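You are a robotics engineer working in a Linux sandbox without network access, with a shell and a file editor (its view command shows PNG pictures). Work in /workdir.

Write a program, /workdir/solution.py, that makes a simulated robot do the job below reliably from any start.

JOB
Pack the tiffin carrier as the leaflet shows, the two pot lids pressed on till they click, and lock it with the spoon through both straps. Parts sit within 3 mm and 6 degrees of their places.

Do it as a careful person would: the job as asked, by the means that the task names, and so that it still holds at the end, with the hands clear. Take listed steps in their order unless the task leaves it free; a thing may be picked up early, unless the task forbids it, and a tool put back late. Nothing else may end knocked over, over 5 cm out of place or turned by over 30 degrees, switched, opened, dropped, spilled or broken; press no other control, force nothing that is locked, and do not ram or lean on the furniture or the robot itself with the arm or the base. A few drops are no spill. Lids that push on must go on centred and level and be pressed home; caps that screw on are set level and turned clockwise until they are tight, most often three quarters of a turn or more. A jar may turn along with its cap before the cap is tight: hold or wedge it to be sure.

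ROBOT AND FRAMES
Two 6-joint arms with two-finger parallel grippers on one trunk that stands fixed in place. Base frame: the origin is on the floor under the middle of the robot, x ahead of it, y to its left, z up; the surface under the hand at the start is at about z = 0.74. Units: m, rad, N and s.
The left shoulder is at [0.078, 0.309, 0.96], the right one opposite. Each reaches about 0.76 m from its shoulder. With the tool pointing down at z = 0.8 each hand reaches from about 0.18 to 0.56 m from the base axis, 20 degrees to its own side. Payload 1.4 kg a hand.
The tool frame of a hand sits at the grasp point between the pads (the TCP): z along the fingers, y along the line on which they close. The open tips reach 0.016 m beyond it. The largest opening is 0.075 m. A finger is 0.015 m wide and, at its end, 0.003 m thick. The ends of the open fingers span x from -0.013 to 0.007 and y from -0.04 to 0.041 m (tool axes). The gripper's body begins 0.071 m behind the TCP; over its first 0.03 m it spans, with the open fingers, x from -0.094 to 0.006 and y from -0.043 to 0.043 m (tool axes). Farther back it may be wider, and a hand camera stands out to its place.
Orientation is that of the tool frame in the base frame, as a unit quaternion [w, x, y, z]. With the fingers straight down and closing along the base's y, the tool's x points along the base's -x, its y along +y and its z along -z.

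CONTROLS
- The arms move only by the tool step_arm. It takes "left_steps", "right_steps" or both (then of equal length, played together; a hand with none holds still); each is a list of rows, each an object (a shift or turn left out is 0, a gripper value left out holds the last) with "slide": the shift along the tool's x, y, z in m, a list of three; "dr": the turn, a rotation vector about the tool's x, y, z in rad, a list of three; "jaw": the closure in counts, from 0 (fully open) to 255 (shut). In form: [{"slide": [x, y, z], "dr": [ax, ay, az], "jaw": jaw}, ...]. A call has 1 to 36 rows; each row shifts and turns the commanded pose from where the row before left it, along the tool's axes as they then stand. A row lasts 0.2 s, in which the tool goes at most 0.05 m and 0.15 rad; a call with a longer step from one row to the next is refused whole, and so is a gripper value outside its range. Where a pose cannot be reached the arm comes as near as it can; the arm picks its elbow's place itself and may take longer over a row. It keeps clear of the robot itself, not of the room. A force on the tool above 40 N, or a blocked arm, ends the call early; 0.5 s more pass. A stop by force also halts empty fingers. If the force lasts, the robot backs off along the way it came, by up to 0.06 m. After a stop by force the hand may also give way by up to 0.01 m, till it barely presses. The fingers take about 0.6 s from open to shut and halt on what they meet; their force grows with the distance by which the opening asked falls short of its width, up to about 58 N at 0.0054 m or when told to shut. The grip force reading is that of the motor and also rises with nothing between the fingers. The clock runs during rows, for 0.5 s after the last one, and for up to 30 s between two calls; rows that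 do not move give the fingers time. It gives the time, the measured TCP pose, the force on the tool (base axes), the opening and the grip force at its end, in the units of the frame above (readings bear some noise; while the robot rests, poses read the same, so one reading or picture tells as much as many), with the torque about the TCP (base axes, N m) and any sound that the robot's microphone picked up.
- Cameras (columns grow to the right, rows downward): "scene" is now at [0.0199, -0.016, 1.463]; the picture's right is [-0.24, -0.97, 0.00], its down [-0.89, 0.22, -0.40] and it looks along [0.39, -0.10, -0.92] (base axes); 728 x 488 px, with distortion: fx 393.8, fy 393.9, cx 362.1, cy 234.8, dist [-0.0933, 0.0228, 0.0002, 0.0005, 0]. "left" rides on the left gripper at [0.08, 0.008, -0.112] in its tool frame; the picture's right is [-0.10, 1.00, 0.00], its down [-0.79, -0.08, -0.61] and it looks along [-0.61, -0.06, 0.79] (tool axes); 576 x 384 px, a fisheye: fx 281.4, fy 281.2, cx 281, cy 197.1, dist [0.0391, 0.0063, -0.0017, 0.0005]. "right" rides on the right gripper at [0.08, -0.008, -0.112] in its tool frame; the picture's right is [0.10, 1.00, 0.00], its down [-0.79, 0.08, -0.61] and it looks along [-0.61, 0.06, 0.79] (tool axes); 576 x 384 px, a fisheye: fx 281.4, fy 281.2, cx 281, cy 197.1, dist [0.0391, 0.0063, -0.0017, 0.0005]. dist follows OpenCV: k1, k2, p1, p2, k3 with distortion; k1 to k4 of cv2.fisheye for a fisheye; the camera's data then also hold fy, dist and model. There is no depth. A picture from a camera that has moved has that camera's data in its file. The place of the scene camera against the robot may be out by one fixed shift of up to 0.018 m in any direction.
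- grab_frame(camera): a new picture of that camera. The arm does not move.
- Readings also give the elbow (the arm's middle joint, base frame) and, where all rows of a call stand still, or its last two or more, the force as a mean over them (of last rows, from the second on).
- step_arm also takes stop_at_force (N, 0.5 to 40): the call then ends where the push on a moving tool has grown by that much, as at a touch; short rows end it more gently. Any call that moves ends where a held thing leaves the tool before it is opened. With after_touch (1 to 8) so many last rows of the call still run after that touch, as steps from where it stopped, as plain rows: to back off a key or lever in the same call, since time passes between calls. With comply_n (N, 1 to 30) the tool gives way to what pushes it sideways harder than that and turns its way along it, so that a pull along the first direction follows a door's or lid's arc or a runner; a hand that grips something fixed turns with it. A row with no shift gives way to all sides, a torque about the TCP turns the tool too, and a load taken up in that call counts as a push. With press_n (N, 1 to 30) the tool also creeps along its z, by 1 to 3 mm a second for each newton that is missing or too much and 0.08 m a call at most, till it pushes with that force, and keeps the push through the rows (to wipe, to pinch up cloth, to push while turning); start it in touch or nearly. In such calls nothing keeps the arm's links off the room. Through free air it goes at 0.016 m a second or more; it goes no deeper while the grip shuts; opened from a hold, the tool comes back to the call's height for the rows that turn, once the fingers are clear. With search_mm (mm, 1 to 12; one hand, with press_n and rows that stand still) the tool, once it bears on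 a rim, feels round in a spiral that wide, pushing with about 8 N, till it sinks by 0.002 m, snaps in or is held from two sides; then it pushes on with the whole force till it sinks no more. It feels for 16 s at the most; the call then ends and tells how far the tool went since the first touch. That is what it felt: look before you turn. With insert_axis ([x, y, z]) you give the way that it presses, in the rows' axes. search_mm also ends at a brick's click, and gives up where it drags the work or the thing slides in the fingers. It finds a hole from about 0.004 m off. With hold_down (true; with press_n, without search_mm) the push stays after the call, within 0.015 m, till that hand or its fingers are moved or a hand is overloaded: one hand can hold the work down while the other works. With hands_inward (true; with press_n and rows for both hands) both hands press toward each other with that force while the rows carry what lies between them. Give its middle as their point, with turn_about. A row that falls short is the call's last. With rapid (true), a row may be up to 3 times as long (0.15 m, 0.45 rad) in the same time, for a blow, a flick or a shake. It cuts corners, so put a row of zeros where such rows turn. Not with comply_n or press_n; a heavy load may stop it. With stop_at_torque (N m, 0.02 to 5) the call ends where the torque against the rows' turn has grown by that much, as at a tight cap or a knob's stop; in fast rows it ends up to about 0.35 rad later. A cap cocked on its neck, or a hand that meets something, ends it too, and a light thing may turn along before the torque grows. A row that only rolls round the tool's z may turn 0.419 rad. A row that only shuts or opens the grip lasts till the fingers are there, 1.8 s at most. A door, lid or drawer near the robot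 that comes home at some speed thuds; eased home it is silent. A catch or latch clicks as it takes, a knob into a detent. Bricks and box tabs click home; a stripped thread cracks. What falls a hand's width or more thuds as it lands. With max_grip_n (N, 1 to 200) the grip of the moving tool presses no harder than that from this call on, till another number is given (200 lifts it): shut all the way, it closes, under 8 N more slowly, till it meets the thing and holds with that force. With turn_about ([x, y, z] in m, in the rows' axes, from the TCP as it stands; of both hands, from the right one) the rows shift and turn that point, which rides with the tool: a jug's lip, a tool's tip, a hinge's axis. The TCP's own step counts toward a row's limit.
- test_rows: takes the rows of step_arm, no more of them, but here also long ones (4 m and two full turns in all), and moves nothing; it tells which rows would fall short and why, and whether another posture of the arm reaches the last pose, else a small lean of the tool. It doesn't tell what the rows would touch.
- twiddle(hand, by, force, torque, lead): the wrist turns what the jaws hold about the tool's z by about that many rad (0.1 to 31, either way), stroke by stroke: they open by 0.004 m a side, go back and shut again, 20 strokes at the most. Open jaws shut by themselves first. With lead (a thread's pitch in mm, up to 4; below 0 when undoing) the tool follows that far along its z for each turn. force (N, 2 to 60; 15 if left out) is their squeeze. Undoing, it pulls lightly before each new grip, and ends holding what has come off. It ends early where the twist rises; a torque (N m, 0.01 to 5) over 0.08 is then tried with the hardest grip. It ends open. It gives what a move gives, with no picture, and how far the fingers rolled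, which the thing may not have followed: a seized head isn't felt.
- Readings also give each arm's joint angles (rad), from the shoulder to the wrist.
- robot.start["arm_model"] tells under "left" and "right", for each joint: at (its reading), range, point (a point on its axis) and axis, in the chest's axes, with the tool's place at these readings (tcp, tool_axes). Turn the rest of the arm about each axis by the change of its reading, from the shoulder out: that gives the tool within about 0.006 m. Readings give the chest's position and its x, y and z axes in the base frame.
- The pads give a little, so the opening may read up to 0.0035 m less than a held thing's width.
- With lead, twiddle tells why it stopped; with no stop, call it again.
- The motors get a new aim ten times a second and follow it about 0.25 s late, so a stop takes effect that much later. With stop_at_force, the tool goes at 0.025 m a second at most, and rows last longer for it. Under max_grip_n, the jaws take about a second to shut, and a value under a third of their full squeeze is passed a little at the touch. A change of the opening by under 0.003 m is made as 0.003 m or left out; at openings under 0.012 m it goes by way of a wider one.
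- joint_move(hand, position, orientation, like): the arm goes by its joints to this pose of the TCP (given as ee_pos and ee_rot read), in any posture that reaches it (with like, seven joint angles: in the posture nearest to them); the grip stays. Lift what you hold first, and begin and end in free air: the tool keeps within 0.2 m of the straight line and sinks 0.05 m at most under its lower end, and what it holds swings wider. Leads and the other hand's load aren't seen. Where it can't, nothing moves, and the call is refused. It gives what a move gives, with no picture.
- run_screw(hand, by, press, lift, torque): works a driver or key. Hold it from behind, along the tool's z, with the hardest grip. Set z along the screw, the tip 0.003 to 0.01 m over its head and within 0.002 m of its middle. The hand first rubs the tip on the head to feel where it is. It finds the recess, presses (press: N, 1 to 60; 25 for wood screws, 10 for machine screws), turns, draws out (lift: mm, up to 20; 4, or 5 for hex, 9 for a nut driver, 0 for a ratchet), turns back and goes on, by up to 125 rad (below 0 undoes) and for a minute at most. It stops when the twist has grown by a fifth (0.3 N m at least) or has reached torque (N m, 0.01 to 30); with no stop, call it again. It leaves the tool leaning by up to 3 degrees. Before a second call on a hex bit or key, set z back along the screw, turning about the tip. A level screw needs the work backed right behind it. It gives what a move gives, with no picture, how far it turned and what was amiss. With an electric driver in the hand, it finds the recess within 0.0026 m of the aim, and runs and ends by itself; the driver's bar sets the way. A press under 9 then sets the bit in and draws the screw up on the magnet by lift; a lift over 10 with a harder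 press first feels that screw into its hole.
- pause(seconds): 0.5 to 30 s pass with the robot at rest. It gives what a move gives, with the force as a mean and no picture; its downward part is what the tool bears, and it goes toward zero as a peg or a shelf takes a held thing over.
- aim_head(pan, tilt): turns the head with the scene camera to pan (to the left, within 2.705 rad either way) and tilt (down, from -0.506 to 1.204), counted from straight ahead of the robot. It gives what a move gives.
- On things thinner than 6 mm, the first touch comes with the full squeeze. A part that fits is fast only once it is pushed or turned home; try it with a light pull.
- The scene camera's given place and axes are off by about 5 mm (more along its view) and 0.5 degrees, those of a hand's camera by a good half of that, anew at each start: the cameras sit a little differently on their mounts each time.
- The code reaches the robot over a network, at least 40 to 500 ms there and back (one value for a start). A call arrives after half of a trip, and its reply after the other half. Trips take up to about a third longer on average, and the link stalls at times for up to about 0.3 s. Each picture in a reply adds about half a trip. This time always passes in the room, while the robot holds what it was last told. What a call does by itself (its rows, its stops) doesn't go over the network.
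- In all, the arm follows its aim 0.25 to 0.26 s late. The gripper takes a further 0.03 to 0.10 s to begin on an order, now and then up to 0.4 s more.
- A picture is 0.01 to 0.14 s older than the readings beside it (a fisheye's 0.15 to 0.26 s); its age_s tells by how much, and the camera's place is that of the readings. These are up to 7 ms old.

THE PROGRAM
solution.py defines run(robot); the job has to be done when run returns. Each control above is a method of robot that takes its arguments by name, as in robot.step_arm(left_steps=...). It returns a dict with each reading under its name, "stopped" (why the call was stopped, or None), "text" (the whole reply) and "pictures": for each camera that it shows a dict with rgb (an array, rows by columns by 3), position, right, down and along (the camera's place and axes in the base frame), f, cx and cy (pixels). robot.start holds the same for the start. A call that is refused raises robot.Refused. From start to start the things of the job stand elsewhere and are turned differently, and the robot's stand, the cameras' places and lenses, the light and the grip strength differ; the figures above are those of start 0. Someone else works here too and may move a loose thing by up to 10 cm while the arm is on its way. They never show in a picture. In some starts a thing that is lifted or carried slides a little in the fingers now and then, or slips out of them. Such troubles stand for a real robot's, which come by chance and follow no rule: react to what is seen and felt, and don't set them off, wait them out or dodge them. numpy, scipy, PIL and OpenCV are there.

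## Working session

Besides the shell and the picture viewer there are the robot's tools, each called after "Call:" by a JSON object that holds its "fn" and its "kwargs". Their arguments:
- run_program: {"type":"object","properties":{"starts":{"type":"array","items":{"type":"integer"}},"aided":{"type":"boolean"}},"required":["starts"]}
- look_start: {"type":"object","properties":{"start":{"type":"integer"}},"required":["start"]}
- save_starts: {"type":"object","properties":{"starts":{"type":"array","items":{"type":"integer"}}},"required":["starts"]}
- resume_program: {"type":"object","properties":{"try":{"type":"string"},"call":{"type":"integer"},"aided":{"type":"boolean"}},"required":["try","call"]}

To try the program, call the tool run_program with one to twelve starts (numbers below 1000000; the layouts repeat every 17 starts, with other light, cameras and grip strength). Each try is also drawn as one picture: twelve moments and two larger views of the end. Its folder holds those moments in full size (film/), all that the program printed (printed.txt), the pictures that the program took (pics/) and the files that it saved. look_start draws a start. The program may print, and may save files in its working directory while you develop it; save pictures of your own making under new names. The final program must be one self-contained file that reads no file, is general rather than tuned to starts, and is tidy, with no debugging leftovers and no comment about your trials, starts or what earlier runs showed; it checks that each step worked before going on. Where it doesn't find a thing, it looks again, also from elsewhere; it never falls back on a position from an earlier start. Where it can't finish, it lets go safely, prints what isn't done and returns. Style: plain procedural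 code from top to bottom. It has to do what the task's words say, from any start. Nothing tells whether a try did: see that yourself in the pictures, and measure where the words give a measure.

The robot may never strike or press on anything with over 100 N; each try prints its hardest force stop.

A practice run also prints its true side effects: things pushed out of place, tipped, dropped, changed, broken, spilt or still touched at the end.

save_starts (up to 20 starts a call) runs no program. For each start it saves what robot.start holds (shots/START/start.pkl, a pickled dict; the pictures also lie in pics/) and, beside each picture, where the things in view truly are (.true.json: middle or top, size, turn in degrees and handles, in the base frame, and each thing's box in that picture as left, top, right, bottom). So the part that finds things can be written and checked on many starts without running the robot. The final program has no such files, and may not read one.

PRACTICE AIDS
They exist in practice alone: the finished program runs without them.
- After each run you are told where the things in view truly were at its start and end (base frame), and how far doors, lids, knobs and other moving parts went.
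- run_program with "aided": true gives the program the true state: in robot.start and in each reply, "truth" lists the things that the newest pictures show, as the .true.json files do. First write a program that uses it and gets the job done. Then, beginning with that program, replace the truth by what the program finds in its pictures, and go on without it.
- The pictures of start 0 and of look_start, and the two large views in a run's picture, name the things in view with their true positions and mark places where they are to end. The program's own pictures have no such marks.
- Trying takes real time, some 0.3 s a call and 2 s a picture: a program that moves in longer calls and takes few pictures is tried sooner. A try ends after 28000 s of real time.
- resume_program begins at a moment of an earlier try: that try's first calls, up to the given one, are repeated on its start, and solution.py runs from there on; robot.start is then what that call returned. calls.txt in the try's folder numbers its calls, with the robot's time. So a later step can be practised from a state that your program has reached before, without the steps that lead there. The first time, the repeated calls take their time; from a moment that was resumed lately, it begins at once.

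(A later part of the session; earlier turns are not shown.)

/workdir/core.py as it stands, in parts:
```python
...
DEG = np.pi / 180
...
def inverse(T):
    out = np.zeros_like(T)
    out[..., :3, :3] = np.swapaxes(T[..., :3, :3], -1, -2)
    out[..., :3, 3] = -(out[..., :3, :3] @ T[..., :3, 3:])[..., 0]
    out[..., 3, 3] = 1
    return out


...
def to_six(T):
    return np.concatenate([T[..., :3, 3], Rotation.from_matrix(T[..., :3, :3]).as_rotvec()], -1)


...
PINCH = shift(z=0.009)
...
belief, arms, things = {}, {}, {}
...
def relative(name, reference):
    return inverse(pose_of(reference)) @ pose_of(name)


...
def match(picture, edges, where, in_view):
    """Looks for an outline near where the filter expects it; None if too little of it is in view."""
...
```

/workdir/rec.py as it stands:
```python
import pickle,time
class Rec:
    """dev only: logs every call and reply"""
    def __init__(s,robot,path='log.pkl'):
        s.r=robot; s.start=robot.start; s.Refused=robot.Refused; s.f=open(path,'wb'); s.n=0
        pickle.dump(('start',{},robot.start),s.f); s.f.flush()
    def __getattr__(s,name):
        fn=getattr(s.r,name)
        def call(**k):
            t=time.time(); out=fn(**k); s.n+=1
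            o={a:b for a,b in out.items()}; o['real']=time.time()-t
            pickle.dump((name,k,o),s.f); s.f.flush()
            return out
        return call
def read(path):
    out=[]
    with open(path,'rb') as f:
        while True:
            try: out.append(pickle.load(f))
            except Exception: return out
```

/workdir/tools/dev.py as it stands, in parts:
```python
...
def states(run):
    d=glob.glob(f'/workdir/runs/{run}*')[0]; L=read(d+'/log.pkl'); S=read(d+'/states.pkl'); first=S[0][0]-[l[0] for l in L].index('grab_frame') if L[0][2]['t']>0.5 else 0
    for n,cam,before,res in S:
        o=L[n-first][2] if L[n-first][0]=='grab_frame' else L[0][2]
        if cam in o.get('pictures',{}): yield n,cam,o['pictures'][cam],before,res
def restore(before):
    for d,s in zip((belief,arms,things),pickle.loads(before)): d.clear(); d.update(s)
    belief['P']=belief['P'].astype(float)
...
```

View /workdir/view/a.png

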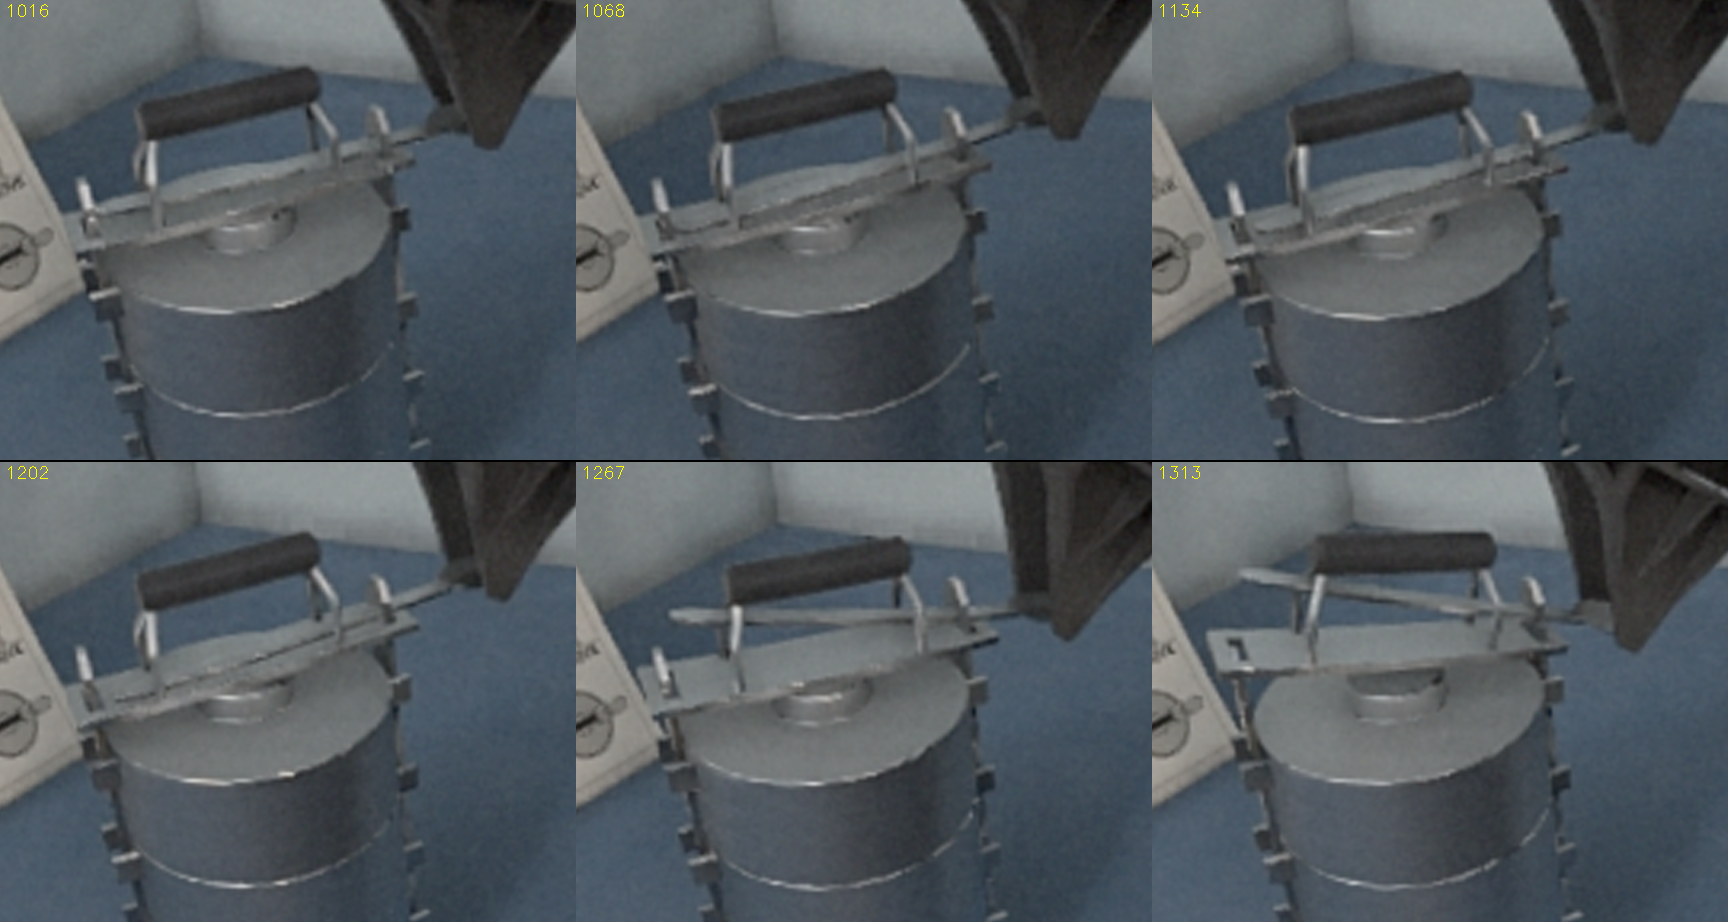

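```bash
cd /workdir/tools; export OMP_NUM_THREADS=1; cat > s12.py <<'E'
from dev import *
U=np.r_[[1e3]*3,[1/DEG]*3]
np.set_printoptions(precision=1,suppress=True,linewidth=170)
for run in sys.argv[1:]:
  print(run); k=0
  for n,cam,pic,before,res in states(run):
    if cam=='right':
        restore(before)
        if 'spoon' not in things or things['spoon']['carrier']!='right': continue
        k+=1
        if k%4!=2: continue
        G=inverse(relative('spoon','right'))@PINCH
        print(' ',n,'pinch',G[:3,3]*1e3,'lean %.1f roll %.1f'%(np.arcsin(G[0,2])/DEG,np.arcsin(G[2,1])/DEG),'w %.1f'%(arms['right']['width']*1e3),'in frame',to_six(relative('spoon','frame'))*U)
E
grep -c spoon ../runs/02[0-3]*/trace.txt; python s12.py 020_start32 022_start32 023_start54 023_start56 023_start58 023_start64 2>&1 | cut -c1-140 | head -70
```

```text
../runs/020_start32/trace.txt:35
../runs/021_start32/trace.txt:91
../runs/022_start32/trace.txt:53
../runs/023_start52/trace.txt:0
../runs/023_start54/trace.txt:0
../runs/023_start56/trace.txt:211
../runs/023_start58/trace.txt:0
../runs/023_start61/trace.txt:53
../runs/023_start64/trace.txt:2
020_start32
  732 pinch [72.1  0.7  2.3] lean -0.3 roll 8.4 w 25.5 in frame [ 28.4 409.3  74.2  -0.7  -1.2  10.8]
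  757 pinch [69.8 -0.3  5.3] lean -7.8 roll 0.3 w 25.8 in frame [-104.9 -228.    64.1    1.1   -0.7  106.6]
  768 pinch [76.3  0.3 14.9] lean -12.9 roll -1.3 w 25.8 in frame [104.  152.2   6.8   0.   -0.4 -43.2]
  795 pinch [72.5 -0.1  6. ] lean -7.9 roll -0.3 w 25.8 in frame [107.4 148.8  59.6  -0.6  -0.7 -43.8]
  818 pinch [73.3 -0.1  7. ] lean -7.5 roll 0.5 w 25.8 in frame [177.5  -0.3 213.4  -0.1  -0.    0.2]
  842 pinch [72.7 -0.5  5. ] lean -7.9 roll 0.0 w 25.8 in frame [106.4 151.3   0.3  -0.7  -1.8 -44.5]
022_start32
  791 pinch [72.8 -0.4  3.8] lean -7.5 roll 0.9 w 25.8 in frame [107.2 149.6  64.7   0.2  -2.3 -43.2]
  810 pinch [74.  -0.1  5.3] lean -6.8 roll -0.3 w 25.8 in frame [156.6   3.  209.6  -0.3  -0.2   1.3]
  833 pinch [73.6 -0.2  4.7] lean -5.3 roll -1.4 w 25.8 in frame [157.    0.7 209.1  -0.2   0.3  -0. ]
  853 pinch [74.  -0.2  4.9] lean -3.8 roll -1.2 w 25.8 in frame [157.1  -0.  212.2  -0.3   1.4  -0.4]
  876 pinch [74.1 -0.2  5.4] lean -1.6 roll -1.7 w 25.8 in frame [156.9  -0.4 208.8   0.7  -0.4   0.6]
  895 pinch [83.1 -0.1  5.5] lean 1.1 roll -2.5 w 25.8 in frame [144.5  -1.8 213.2   0.4   2.    0.1]
  914 pinch [73.4 -0.1  4.3] lean 1.1 roll -5.0 w 25.8 in frame [146.9   0.  208.9  -0.9   0.7   0.1]
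  930 pinch [73.7 -0.   4.8] lean 3.1 roll -5.4 w 25.8 in frame [120.4  -0.9 210.1  -0.8   1.2   0. ]
  946 pinch [74.4 -0.1  5.3] lean 6.0 roll -5.4 w 26.0 in frame [105.6   1.1 210.1  -2.    0.1   0.3]
  962 pinch [74.4 -0.1  6. ] lean 10.2 roll -5.3 w 26.0 in frame [ 87.9  -0.8 209.9  -0.2   1.    0.1]
  978 pinch [74.6 -0.2  5.5] lean 12.9 roll -5.2 w 26.0 in frame [ 65.7  -0.  210.9   0.5   0.4   0.6]
  994 pinch [74.4 -0.   4.5] lean 14.8 roll -6.1 w 26.0 in frame [ 55.2  -0.3 207.3  -1.8  -1.5   0. ]
  1015 pinch [74.2  0.2  4.1] lean 18.8 roll -7.2 w 26.0 in frame [ 37.5   1.9 210.1   0.    0.3   0.2]
  1038 pinch [73.7  0.2  4.5] lean 20.3 roll -8.1 w 26.0 in frame [ 12.8   0.2 210.   -1.3   0.9   0.4]
023_start54
023_start56
  751 pinch [70.5  0.1  2.5] lean -7.8 roll -4.7 w 25.9 in frame [-115.5  191.8   74.2   -0.1    0.5   49.1]
  770 pinch [71.8  0.1  5. ] lean -10.1 roll -5.2 w 25.9 in frame [175.6   1.  210.5   0.   -0.3   0.2]
  792 pinch [72.5  0.2  5.5] lean -10.5 roll -6.5 w 25.9 in frame [157.2   0.6 207.2   0.1   0.5  -0.1]
  814 pinch [72.8  0.2  6.4] lean -9.6 roll -7.0 w 25.9 in frame [157.    1.2 207.9   0.2   0.3  -0.3]
  834 pinch [73.4  0.2  7. ] lean -9.1 roll -7.9 w 25.9 in frame [157.    0.1 206.9  -0.3   0.2  -0.3]
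  854 pinch [73.1  0.3  6.6] lean -8.4 roll -8.1 w 25.5 in frame [156.6   1.1 208.9  -0.4  -0.8  -0.2]
  878 pinch [73.   0.3  6.7] lean -8.4 roll -8.3 w 25.5 in frame [158.2  -0.3 208.7  -0.2  -0.6  -0.2]
  898 pinch [73.6  0.3  6.4] lean -7.7 roll -8.4 w 25.5 in frame [157.1  -1.  209.7  -0.8  -1.9  -0.4]
  919 pinch [72.7  0.4  6.4] lean -7.4 roll -8.8 w 25.5 in frame [158.8   2.  205.4   0.   -0.2  -0.4]
  942 pinch [73.1  0.2  6.8] lean -7.6 roll -9.3 w 25.5 in frame [156.1  -1.9 209.8  -0.3   0.    0.3]
  963 pinch [73.   0.3  6.5] lean -6.8 roll -9.2 w 25.5 in frame [157.3  -2.  206.7   0.1   0.1  -0.1]
  987 pinch [72.8  0.3  6.3] lean -7.8 roll -9.7 w 25.5 in frame [157.1   0.4 207.7  -0.2   0.1  -0.3]
  1005 pinch [72.8  0.2  6.4] lean -6.8 roll -9.9 w 25.5 in frame [ 73.6 251.6   5.   -0.2  -0.2 -44.1]
  1035 pinch [74.2 -0.1  7.9] lean -9.3 roll -0.3 w 25.9 in frame [176.6   0.6 210.7   0.2   0.5  -0.4]
  1057 pinch [75.  -0.1  8.9] lean -10.1 roll -1.9 w 25.9 in frame [156.7   0.1 207.8  -0.2  -0.2   0.1]
  1080 pinch [75.3 -0.1  9.3] lean -9.7 roll -2.5 w 25.9 in frame [156.4  -0.2 208.8  -0.6   0.6   0.2]
  1100 pinch [75.5 -0.1  9.4] lean -9.8 roll -2.9 w 25.9 in frame [156.8   0.7 209.4  -0.1  -0.4  -0.3]
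  1120 pinch [75.5 -0.1  9.6] lean -8.2 roll -3.4 w 25.9 in frame [157.7   1.2 208.3  -0.    0.2   0. ]
  1141 pinch [76.1 -0.1 10.5] lean -7.0 roll -3.7 w 25.9 in frame [156.    0.8 210.6  -0.    0.2   0. ]
  1159 pinch [75.9 -0.  10.7] lean -5.5 roll -4.1 w 25.9 in frame [157.8   2.3 207.1  -0.1   0.1  -0. ]
  1178 pinch [75.5 -0.   9.9] lean -5.2 roll -4.4 w 25.9 in frame [157.3   2.7 208.7  -0.1   0.6  -0.2]
  1196 pinch [75.6 -0.1 10.2] lean -4.9 roll -4.7 w 25.9 in frame [156.6   0.6 211.4   0.1  -0.4   0. ]
  1215 pinch [75.9 -0.1 10.2] lean -3.7 roll -5.3 w 25.9 in frame [156.7  -2.  205.8  -0.2   0.6  -0.1]
  1234 pinch [75.2 -0.1  9.9] lean -4.3 roll -5.7 w 25.9 in frame [154.1  -0.6 204.1   0.   -1.7  -0.3]
  1254 pinch [75.1 -0.   9.5] lean -3.4 roll -5.6 w 25.9 in frame [ 72.1 248.2  53.8  -0.9  -0.7 -44.4]
  1279 pinch [71.4 -0.3  4.8] lean -8.1 roll 0.3 w 25.9 in frame [ 76.7 248.7  58.7  -0.4  -2.1 -43.7]
  1299 pinch [72.6 -0.2  6.3] lean -8.5 roll 0.2 w 25.9 in frame [157.2  -0.8 207.3   0.    0.3  -0. ]
  1324 pinch [72.7 -0.1  6.6] lean -8.0 roll 0.0 w 25.9 in frame [157.7  -0.7 207.8   0.4   0.6  -0.1]
  1346 pinch [73.8 -0.1  8.5] lean -7.6 roll -0.5 w 25.9 in frame [157.4   0.5 208.3   0.   -0.5  -0.6]
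  1363 pinch [74.1  0.   9. ] lean -6.6 roll -1.3 w 25.9 in frame [156.5   0.3 208.7   0.4   0.4   0.4]
  1384 pinch [74.5  0.   9.2] lean -6.3 roll -2.2 w 25.9 in frame [157.5  -0.9 207.4   0.4   0.   -0.3]
  1404 pinch [74.4  0.   9.4] lean -6.3 roll -2.7 w 25.9 in frame [157.9  -0.2 204.3  -1.1  -2.1  -0.2]
  1430 pinch [74.6 -0.   9.5] lean -6.2 roll -3.6 w 25.9 in frame [157.    1.  207.1   0.    0.6  -0.3]
  1452 pinch [74.9 -0.  10. ] lean -6.4 roll -4.3 w 25.9 in frame [157.    2.3 209.4  -0.2   0.5  -0.2]
  1473 pinch [75.  -0.1 10.3] lean -5.4 roll -4.6 w 25.9 in frame [158.6  -2.8 205.6  -0.2  -0.4  -0. ]
  1494 pinch [75.4 -0.2 10.8] lean -4.7 roll -5.1 w 25.9 in frame [156.5  -1.3 206.1  -0.1   0.2  -0.2]
  1516 pinch [75.4 -0.3 11. ] lean -4.0 roll -5.8 w 25.9 in frame [157.    0.4 207.4   0.   -0.5  -0.1]
  1541 pinch [74.5 -0.1  9.7] lean -3.5 roll -5.6 w 25.9 in frame [ 78.7 250.4  52.8  -0.7  -0.7 -44.6]
  1569 pinch [73.1 -0.2  5.3] lean -7.8 roll 0.8 w 25.9 in frame [177.5  -2.  210.2   0.5  -0.2   0.1]
  1591 pinch [73.2 -0.1  5.3] lean -8.4 roll 0.0 w 25.9 in frame [158.2  -1.2 206.5   0.1  -0.2  -0.1]
  1608 pinch [73.5 -0.1  5.6] lean -6.2 roll -0.4 w 25.9 in frame [122.7   1.2 208.7   0.4   0.6  -0.1]
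  1624 pinch [73.7 -0.1  5.4] lean -2.8 roll -0.3 w 25.9 in frame [ 51.6   2.  208.8   0.    0.6   0.1]
  1649 pinch [73.6 -0.2  5. ] lean 0.9 roll -0.5 w 25.9 in frame [ 36.7   1.5 209.4   0.1   0.6   0. ]
  1672 pinch [73.7 -0.2  4.5] lean 7.1 roll -0.7 w 25.9 in frame [ 35.8   1.1 210.    0.1   1.4   0.1]
  1697 pinch [73.8 -0.2  4.7] lean 8.6 roll -1.0 w 25.9 in frame [ 36.5   1.5 209.4   0.1   0.4   0.1]
  1716 pinch [75.5 -0.2  5.7] lean 14.7 roll -1.1 w 25.9 in frame [ 36.    1.4 209.4   0.    1.9   0.1]
```

```bash
cd /workdir/tools; export OMP_NUM_THREADS=1; cat > st1.py <<'E'
import sys,re,glob,collections
import numpy as np
S=collections.defaultdict(list)
for run in sys.argv[1:]:
  for f in sorted(glob.glob(f'/workdir/runs/{run}*/trace.txt')):
    m=p=0
    for l in open(f):
        if l.startswith('   m['): m+=1
        elif l.startswith('   p[') and ('] right' in l[:16] or '] left' in l[:16] and 'spon' not in l): p+=1
        g=re.match(r'  (aligned|step|BLOCKED|left)\[(\d+)\] (.*?) @(.{5}) (-?\d+),(-?\d+): \[(.*?)\]',l)
        if g:
            name=re.sub(r'rice|curry|chapati|empty|red|green| \d','',g[3]).strip()
            if g[1]=='aligned': S[name,g[4]=='table',g[5] if name=='spoon' else '',g[6] if g[4]!='table' else ''].append((m,p,np.array(g[7].split(),float)))
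            m=p=0
        if 'in hand' in l: m=-2;p=-1
for k,v in sorted(S.items()):
    ms=np.array([a for a,_,_ in v]); ps=np.array([a for _,a,_ in v]); E=np.abs(np.array([a for _,_,a in v]))
    print(f'{k[0]:9s} {"T" if k[1] else " "} {k[2]:>4s} {k[3]:>4s} n={len(v):3d} moves {ms.mean():.1f} max {ms.max():2d} pics {ps.mean():.1f} max {ps.max()} worst',E.max(0).round(1))
E
python st1.py 023
```

```text
frame     T           n=  7 moves 0.0 max  2 pics 0.7 max 1 worst [3.6 3.6 3.3 0.7 0.6 0.7]
handle            220 n= 19 moves 1.5 max  3 pics 1.5 max 3 worst [1.9 1.3 2.3 0.8 0.8 0.7]
handle            231 n=  7 moves 11.0 max 17 pics 3.6 max 5 worst [4.4 1.9 2.8 0.7 0.9 0.7]
handle            245 n=  4 moves -1.0 max -1 pics 0.0 max 0 worst [1.6 1.6 1.5 0.3 0.4 1.3]
handle    T           n=  2 moves -0.5 max  0 pics 0.5 max 1 worst [0.6 1.9 0.7 0.8 0.5 0.3]
inner lid         238 n= 18 moves -0.8 max  1 pics 0.2 max 2 worst [2.9 2.8 2.2 0.9 0.7 0. ]
inner lid          44 n= 18 moves 0.3 max  2 pics 0.3 max 2 worst [1.5 1.7 2.5 0.8 1.  0. ]
inner lid          55 n= 18 moves 1.3 max  7 pics 0.9 max 3 worst [0.7 0.8 1.4 0.5 0.9 0. ]
inner lid T           n=  1 moves -1.0 max -1 pics 0.0 max 0 worst [1.8 1.8 1.  0.4 0.3 0. ]
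lid                30 n= 12 moves 3.2 max  7 pics 1.9 max 3 worst [0.8 2.  0.4 0.9 0.6 0. ]
lid                66 n=  8 moves -0.2 max  1 pics 0.8 max 2 worst [2.  1.9 1.  0.7 0.7 0. ]
lid       T           n=  1 moves -1.0 max -1 pics 0.0 max 0 worst [0.  1.2 1.3 0.9 0.6 0. ]
pot                20 n= 10 moves 1.8 max  8 pics 1.0 max 2 worst [0.7 0.7 1.2 0.9 0.7 0. ]
pot                68 n= 10 moves -0.3 max  2 pics 0.6 max 2 worst [2.2 2.1 3.4 0.6 0.5 0. ]
pot       T           n= 10 moves -0.5 max  0 pics 0.4 max 1 worst [2.3 2.8 2.2 0.9 0.7 0. ]
spoon        104  208 n=  2 moves 0.0 max  0 pics 0.0 max 0 worst [0.3 1.3 2.2 0.9 1.3 0.5]
spoon        122  208 n=  2 moves 0.0 max  0 pics 0.0 max 0 worst [0.6 1.4 2.6 0.6 0.5 0.3]
spoon        135  208 n=  2 moves 0.0 max  0 pics 0.0 max 0 worst [1.5 1.  0.8 0.4 1.4 0.3]
spoon        147  208 n=  2 moves 0.0 max  0 pics 0.0 max 0 worst [1.9 1.5 2.9 0.4 0.9 0.3]
spoon        157  208 n= 35 moves 7.7 max 16 pics 3.5 max 5 worst [1.4 2.4 3.7 0.6 0.9 0.5]
spoon        176  211 n= 10 moves 1.6 max  4 pics 1.4 max 3 worst [1.4 1.7 3.3 1.  1.  0.5]
spoon         27  208 n=  1 moves 16.0 max 16 pics 4.0 max 4 worst [42.  10.3  7.9  3.4 15.2  1.3]
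spoon         37  208 n=  6 moves 10.3 max 17 pics 3.7 max 5 worst [3.4 2.5 3.2 1.  2.9 0.4]
spoon         52  208 n=  2 moves 0.0 max  0 pics 0.0 max 0 worst [2.  1.9 2.6 0.7 0.8 0.2]
spoon         66  208 n=  2 moves 0.0 max  0 pics 0.0 max 0 worst [0.8 1.6 2.2 1.3 1.6 0.3]
spoon         86  208 n=  2 moves 0.0 max  0 pics 0.0 max 0 worst [0.2 1.7 2.5 1.  1.4 0.4]
spoon     T  420      n=  3 moves 5.3 max  6 pics 2.3 max 3 worst [3.1 2.4 3.5 0.4 0.8 1. ]
tier               12 n=  8 moves 3.0 max 14 pics 1.8 max 5 worst [0.6 1.4 1.4 0.7 1.6 0.7]
tier              180 n= 24 moves 0.0 max  0 pics 0.0 max 0 worst [1.9 1.3 3.1 1.  0.8 0.6]
tier              198 n= 48 moves 0.6 max  2 pics 0.5 max 2 worst [1.8 2.4 1.9 0.8 0.9 0.5]
tier              200 n= 24 moves 0.1 max  1 pics 0.1 max 1 worst [2.3 1.7 2.8 0.7 0.7 0.4]
tier              240 n= 24 moves -0.9 max  0 pics 0.1 max 1 worst [3.8 4.3 4.6 1.  1.  0.5]
tier               54 n= 18 moves 1.4 max  8 pics 0.9 max 4 worst [0.6 1.  1.5 0.6 0.5 0.7]
tier      T           n= 16 moves -0.6 max  0 pics 0.4 max 1 worst [3.  2.9 2.1 0.7 0.5 2.4]
top lid           204 n=  4 moves 0.2 max  1 pics 0.2 max 1 worst [0.9 1.5 2.7 0.3 0.4 0. ]
top lid           240 n=  4 moves -0.8 max  0 pics 0.2 max 1 worst [1.6 2.2 1.9 0.6 0.6 0. ]
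top lid            55 n=  5 moves 2.8 max  5 pics 1.6 max 2 worst [0.5 0.7 1.3 0.5 0.6 0. ]
```

```bash
cd /workdir/tools; export OMP_NUM_THREADS=1; tail -32 ../runs/022_start32/trace.txt | grep -v "^   m" | cut -c1-140; echo; tail -32 ../runs/026_start61/trace.txt | grep -v "^   m" | cut -c1-140; grep -n "Mishap" ../runs/023*/trace.txt | cut -c1-170 | awk -F: '{k=$1$3$4; if(!(k in s)){s[k]=1; print}}'
```

```text
   p[1028] scene hane:0.70/0 topd:0.89/0 spon!:0.45/0 frae:0.97/0
   p[1029] right spon:0.59/2 frae!:0.41/9
  aligned[1029] spoon @frame 37,208: [-0.2 1.6 2.2 0.8 1.5 -0.0] +-[0.6 1.1 0.6 1.0 0.4]
 == checkpoint spoon_hover at call 1029
  step[1030] spoon @frame 27,208: [7.3 0.7 3.0 -0.0 -1.0 0.1] +-[1.0 1.1 1.0 1.0 0.5]
   p[1032] left hane:0.78/1 topd:0.59/1 spon:0.75/0 frae!:0.31/0
   p[1033] scene topd:0.67/3 spon!:0.36/1 frae:0.97/0
   p[1034] right spon:0.47/1 frae!:0.48/1
  step[1034] spoon @frame 27,208: [3.2 0.0 2.2 -0.4 0.1 -0.1] +-[0.9 1.1 0.7 1.0 0.4]
  aligned[1034] spoon @frame 27,208: [3.2 0.0 2.2 -0.4 0.1 -0.1] +-[0.9 1.1 0.7 1.0 0.4]
 == checkpoint spoon_hover at call 1034
   p[1036] left hane:0.73/0 topd!:0.53/2 spon:0.59/0 frae!:0.42/0
   p[1037] scene topd:0.65/2 frae:0.95/0
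   p[1038] right spon:0.76/0 frae!:0.62/2
  step[1038] spoon @frame 14,208: [-1.1 0.3 1.4 -1.3 0.9 0.4] +-[1.0 1.1 0.7 1.0 0.5]
   p[1041] left hane:0.79/0 topd:0.63/7 frae!:0.50/1 spon:0.54/2
   p[1042] scene hane!:0.55/0 topd:0.82/2 spon:0.84/21 frae:0.94/1
   p[1043] right hane:0.43/8 topd!:0.24/0 spon:0.74/25 frae:0.68/8
  left[1043] spoon @frame 14,208: [0.3 -0.1 1.2 -0.9 1.0 0.8] +-[0.2 0.2 0.3 1.0 0.3]
   p[1045] left hane:0.68/1 topd:0.88/6 spon:0.73/0 frae!:0.29/0
   p[1046] scene hane:0.76/2 spon:0.71/2 topd:0.81/1 frae:0.93/1
   p[1047] right spon:0.80/2 hane!:0.33/5 topd:0.73/14 frae:0.91/0
  left[1047] spoon @frame 14,208: [0.1 -0.1 1.3 -0.5 1.0 0.9] +-[0.2 0.2 0.2 0.8 0.2]
   p[1050] scene hane:0.66/0 spon:0.74/1 topd:0.97/0 frae:0.93/0

   p[1321] left hane!:0.16/0 topd:0.93/4 frae!:0.32/2 spon!:0.25/7
   p[1322] scene hane!:0.16/0 topd:0.81/1 frae:0.92/0 spon!:0.09/1
   p[1323] right hane!:0.32/6 frae:0.97/3 spon!:0.20/0
  step[1323] spoon @frame 14,203: [-0.4 3.3 6.6 0.8 1.5 -0.1] +-[1.6 0.4 1.1 0.8 0.7]
   p[1328] left hane!:0.18/2 topd:0.92/1 frae!:0.38/2 spon!:0.19/4
   p[1329] scene hane!:0.03/0 topd:0.84/1 frae:0.96/0 spon!:0.11/5
   p[1330] right hane!:0.40/1 frae:0.93/6 spon!:0.36/7
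   p[1333] left hane!:0.12/1 topd:0.94/0 frae!:0.36/1 spon!:0.17/5
   p[1334] scene hane!:0.09/0 topd:0.82/0 frae:0.95/0 spon!:0.14/4
   p[1335] right hane!:0.31/3 frae:0.92/1 spon!:0.22/6
   p[1338] left hane!:0.18/0 topd:0.75/0 frae!:0.43/2 spon!:0.23/0
   p[1339] scene hane!:0.12/0 topd:0.90/1 frae:0.94/0 spon:0.73/6
   p[1340] right hane!:0.40/0 topd:0.79/0 spon!:0.29/7 frae:0.92/8
  left[1340] spoon @frame 14,208: [1.3 3.9 0.1 0.5 0.5 -2.8] +-[1.5 0.8 1.3 1.2 1.1]
   p[1342] left hane!:0.14/1 topd:0.74/0 frae!:0.47/3 spon!:0.37/4
   p[1343] scene hane!:0.09/0 topd:0.88/0 frae:0.95/0 spon:0.63/0
   p[1344] right hane:0.41/2 topd!:0.35/2 spon!:0.40/6 frae:0.95/7
  left[1344] spoon @frame 14,208: [1.5 3.8 0.0 0.7 0.6 -3.0] +-[1.4 0.7 1.3 1.2 1.1]
   p[1349] scene hane!:0.15/0 topd:0.91/0 frae:0.92/0 spon:0.61/1
../runs/023_start52/trace.txt:623:Mishap with the red lid: no hand can take the red lid to its place.
../runs/023_start54/trace.txt:36:Mishap with the inner lid 1: the inner lid 1 is not where it was.
../runs/023_start54/trace.txt:514:Mishap with the red pot: the red pot is not where it was.
../runs/023_start56/trace.txt:37:Mishap with the inner lid 1: the inner lid 1 is not where it was.
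../runs/023_start56/trace.txt:1294:Mishap with the spoon: the spoon does not go in.
../runs/023_start58/trace.txt:74:Mishap with the frame: no free way for the right hand.
../runs/023_start58/trace.txt:258:Mishap with the curry tier: the curry tier is not where it was.
../runs/023_start58/trace.txt:1059:Mishap with the handle: the handle does not go in.
../runs/023_start61/trace.txt:1250:Mishap with the spoon: the right hand was stopped: stopped in row 3 (right hand): the held thing left the tool; the commanded pose is n
../runs/023_start61/trace.txt:1259:Mishap with the spoon: no hand can take the spoon to its place.
../runs/023_start64/trace.txt:325:Mishap with the inner lid 2: the inner lid 2 is not where it was.
../runs/023_start64/trace.txt:434:Mishap with the inner lid 3: the inner lid 3 is not where it was.
../runs/023_start64/trace.txt:913:Mishap with the spoon: the right hand was stopped: stopped in row 12 (right hand): the force on the tool passed its limit at 40 N (the r
```

```bash
cd /workdir; df -h /workdir /tmp | cat; du -sh runs/023_start61 runs/023_start61/{log.pkl,states.pkl,pics,ov} runs; free -m; cat /sys/fs/cgroup/memory.max 2>/dev/null; cat /sys/fs/cgroup/memory.peak 2>/dev/null; nproc; cat tools/c3.py; cat tools/s9.py
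```

```text
Filesystem      Size  Used Avail Use% Mounted on
/dev/vda        252G  7.7G   74G  10% /
/dev/vda        252G  7.7G   74G  10% /
547M	runs/023_start61
5.1G	runs
               total        used        free      shared  buff/cache   available
Mem:            3984         355        2927          13         942        3629
Swap:              0           0           0
2
from dev import *
def report(tr):
    out=[]
    for n in SHAPES:
        if n not in things: out.append(f'{n}:MISSING'); continue
        T=pose_of(n); c=[k for k in tr if k[:9]==n[:9]]; k=min(c,key=lambda k:np.linalg.norm(T[:2,3]-tr[k][:2,3]))
        d=np.linalg.norm(T[:2,3]-tr[k][:2,3]); dy=wrap(heading(T)-heading(tr[k]),SHAPES[n].get('period',1e-9))/DEG
        if d>0.025 or abs(dy)>4: out.append(f'{n}:{d*1e3:.0f}mm,{dy:.0f}deg')
    return out
for s in eval(sys.argv[1]):
    begin_belief(); arms.clear(); tr=truth_list(layout(s)); pics=[]; ims=[]
    def no(offers):
        global bad
        bad=[]
        for w,n,T,f in offers:
            d=min(np.linalg.norm(T[:2,3]-tr[k][:2,3]) for k in tr if k[:9]==n[:9])
            if f and d>0.03 and w>0.5 and not any(np.linalg.norm(T[:2,3]-v[:2,3])<0.04 for v in tr.values()): bad.append(f'{n}@{T[0,3]:.2f},{T[1,3]:.2f}:{w:.2f}')
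    C.note_offers=no; en=enter
    def en2(p,n,T): ent.append(n[:3]+n[-1]); en(p,n,T)
    C.enter=en2
    for p in itertools.islice(survey_pictures(f'0*_start{s}' if len(sys.argv)<3 else f'{sys.argv[2]}_start{s}'),10):
        t0=time.time(); ent=[]
        if p['camera']!='scene': study_fingers(p)
        v=study(p); add_hues(p); search(p,v,[n for n in SHAPES if n not in things or n in v and (p['camera']!='scene' or not v[n]['good'])])
        print(s,p['camera'][0],'new',*(ent if len(ent)<8 else [len(ent)]),'|',*report(tr),'|',*bad) if ent or report(tr) else 0
        im=p['rgb'][:,:,::-1].copy(); im[(p['table']>0)]//=4; im[p['clear']==0]=(60,0,60); ims.append(cv2.resize(im,(576,384)))
    sheet(ims,1740)
"""plans for all parts per layout, with the least elbow bend"""
import sys; sys.path.insert(0,'/workdir')
from devrun import *
import dev
for lay in eval(sys.argv[1]):
    begin_belief(); dev.set_arms(pickle.load(open(f'/workdir/shots/{lay}/start.pkl','rb')))
    room.update(ground=TABLE+0.04,wall=-0.66); truth_init(lay)
    for h in SIDE: arms[h].update(q=PARKED)
    if missing():
        extra={2:{'red pot':(0.747,0.279)}}.get(lay,{})
        for n,p in extra.items(): set_thing(n,'table',shift(*p),0.001)
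    print(lay,'missing',missing(),end=': ',flush=True); t0=time.time(); legs=0
    for n in missing():
        set_thing(n,WAYS[n][-1]['reference'],WAYS[n][-1]['pose'],0.001) if False else set_thing(n,'table',shift(*free_spots(n,(0.4,0.2),1)[0]),0.001)
    while not packed('spoon') and legs<40:
        name,way=next_errand(); legs+=1
        try: leg=plan(name,way)
        except Trouble as e: print('FAIL',name,end=' '); set_thing(name,way[-1]['reference'],way[-1]['pose'],0.001); continue
        h=leg['hand']; q=readings_for(h,shift(z=np.array([rise_of(name),0]))@leg['start']@leg['grasp']); b=(q[:,2]-CRANK).min()
        if b<0.75 or leg['cost']>3.5 or name=='spoon': print(f"{name[:3]}{name[-1]} {h[0]} c{leg['cost']:.1f} l{np.arctan2(*( (leg['grasp'][:3,:3].T@UP)[[0,2]]*-1))/DEG:.0f} b{b:.2f} >{leg['way'][-1]['reference'][:3]} |",end=' ',flush=True)
        at=leg['way'][-1]; set_thing(name,at['reference'],at['pose'],0.001)
    print(f'legs {legs} {time.time()-t0:.0f}s',flush=True)
```

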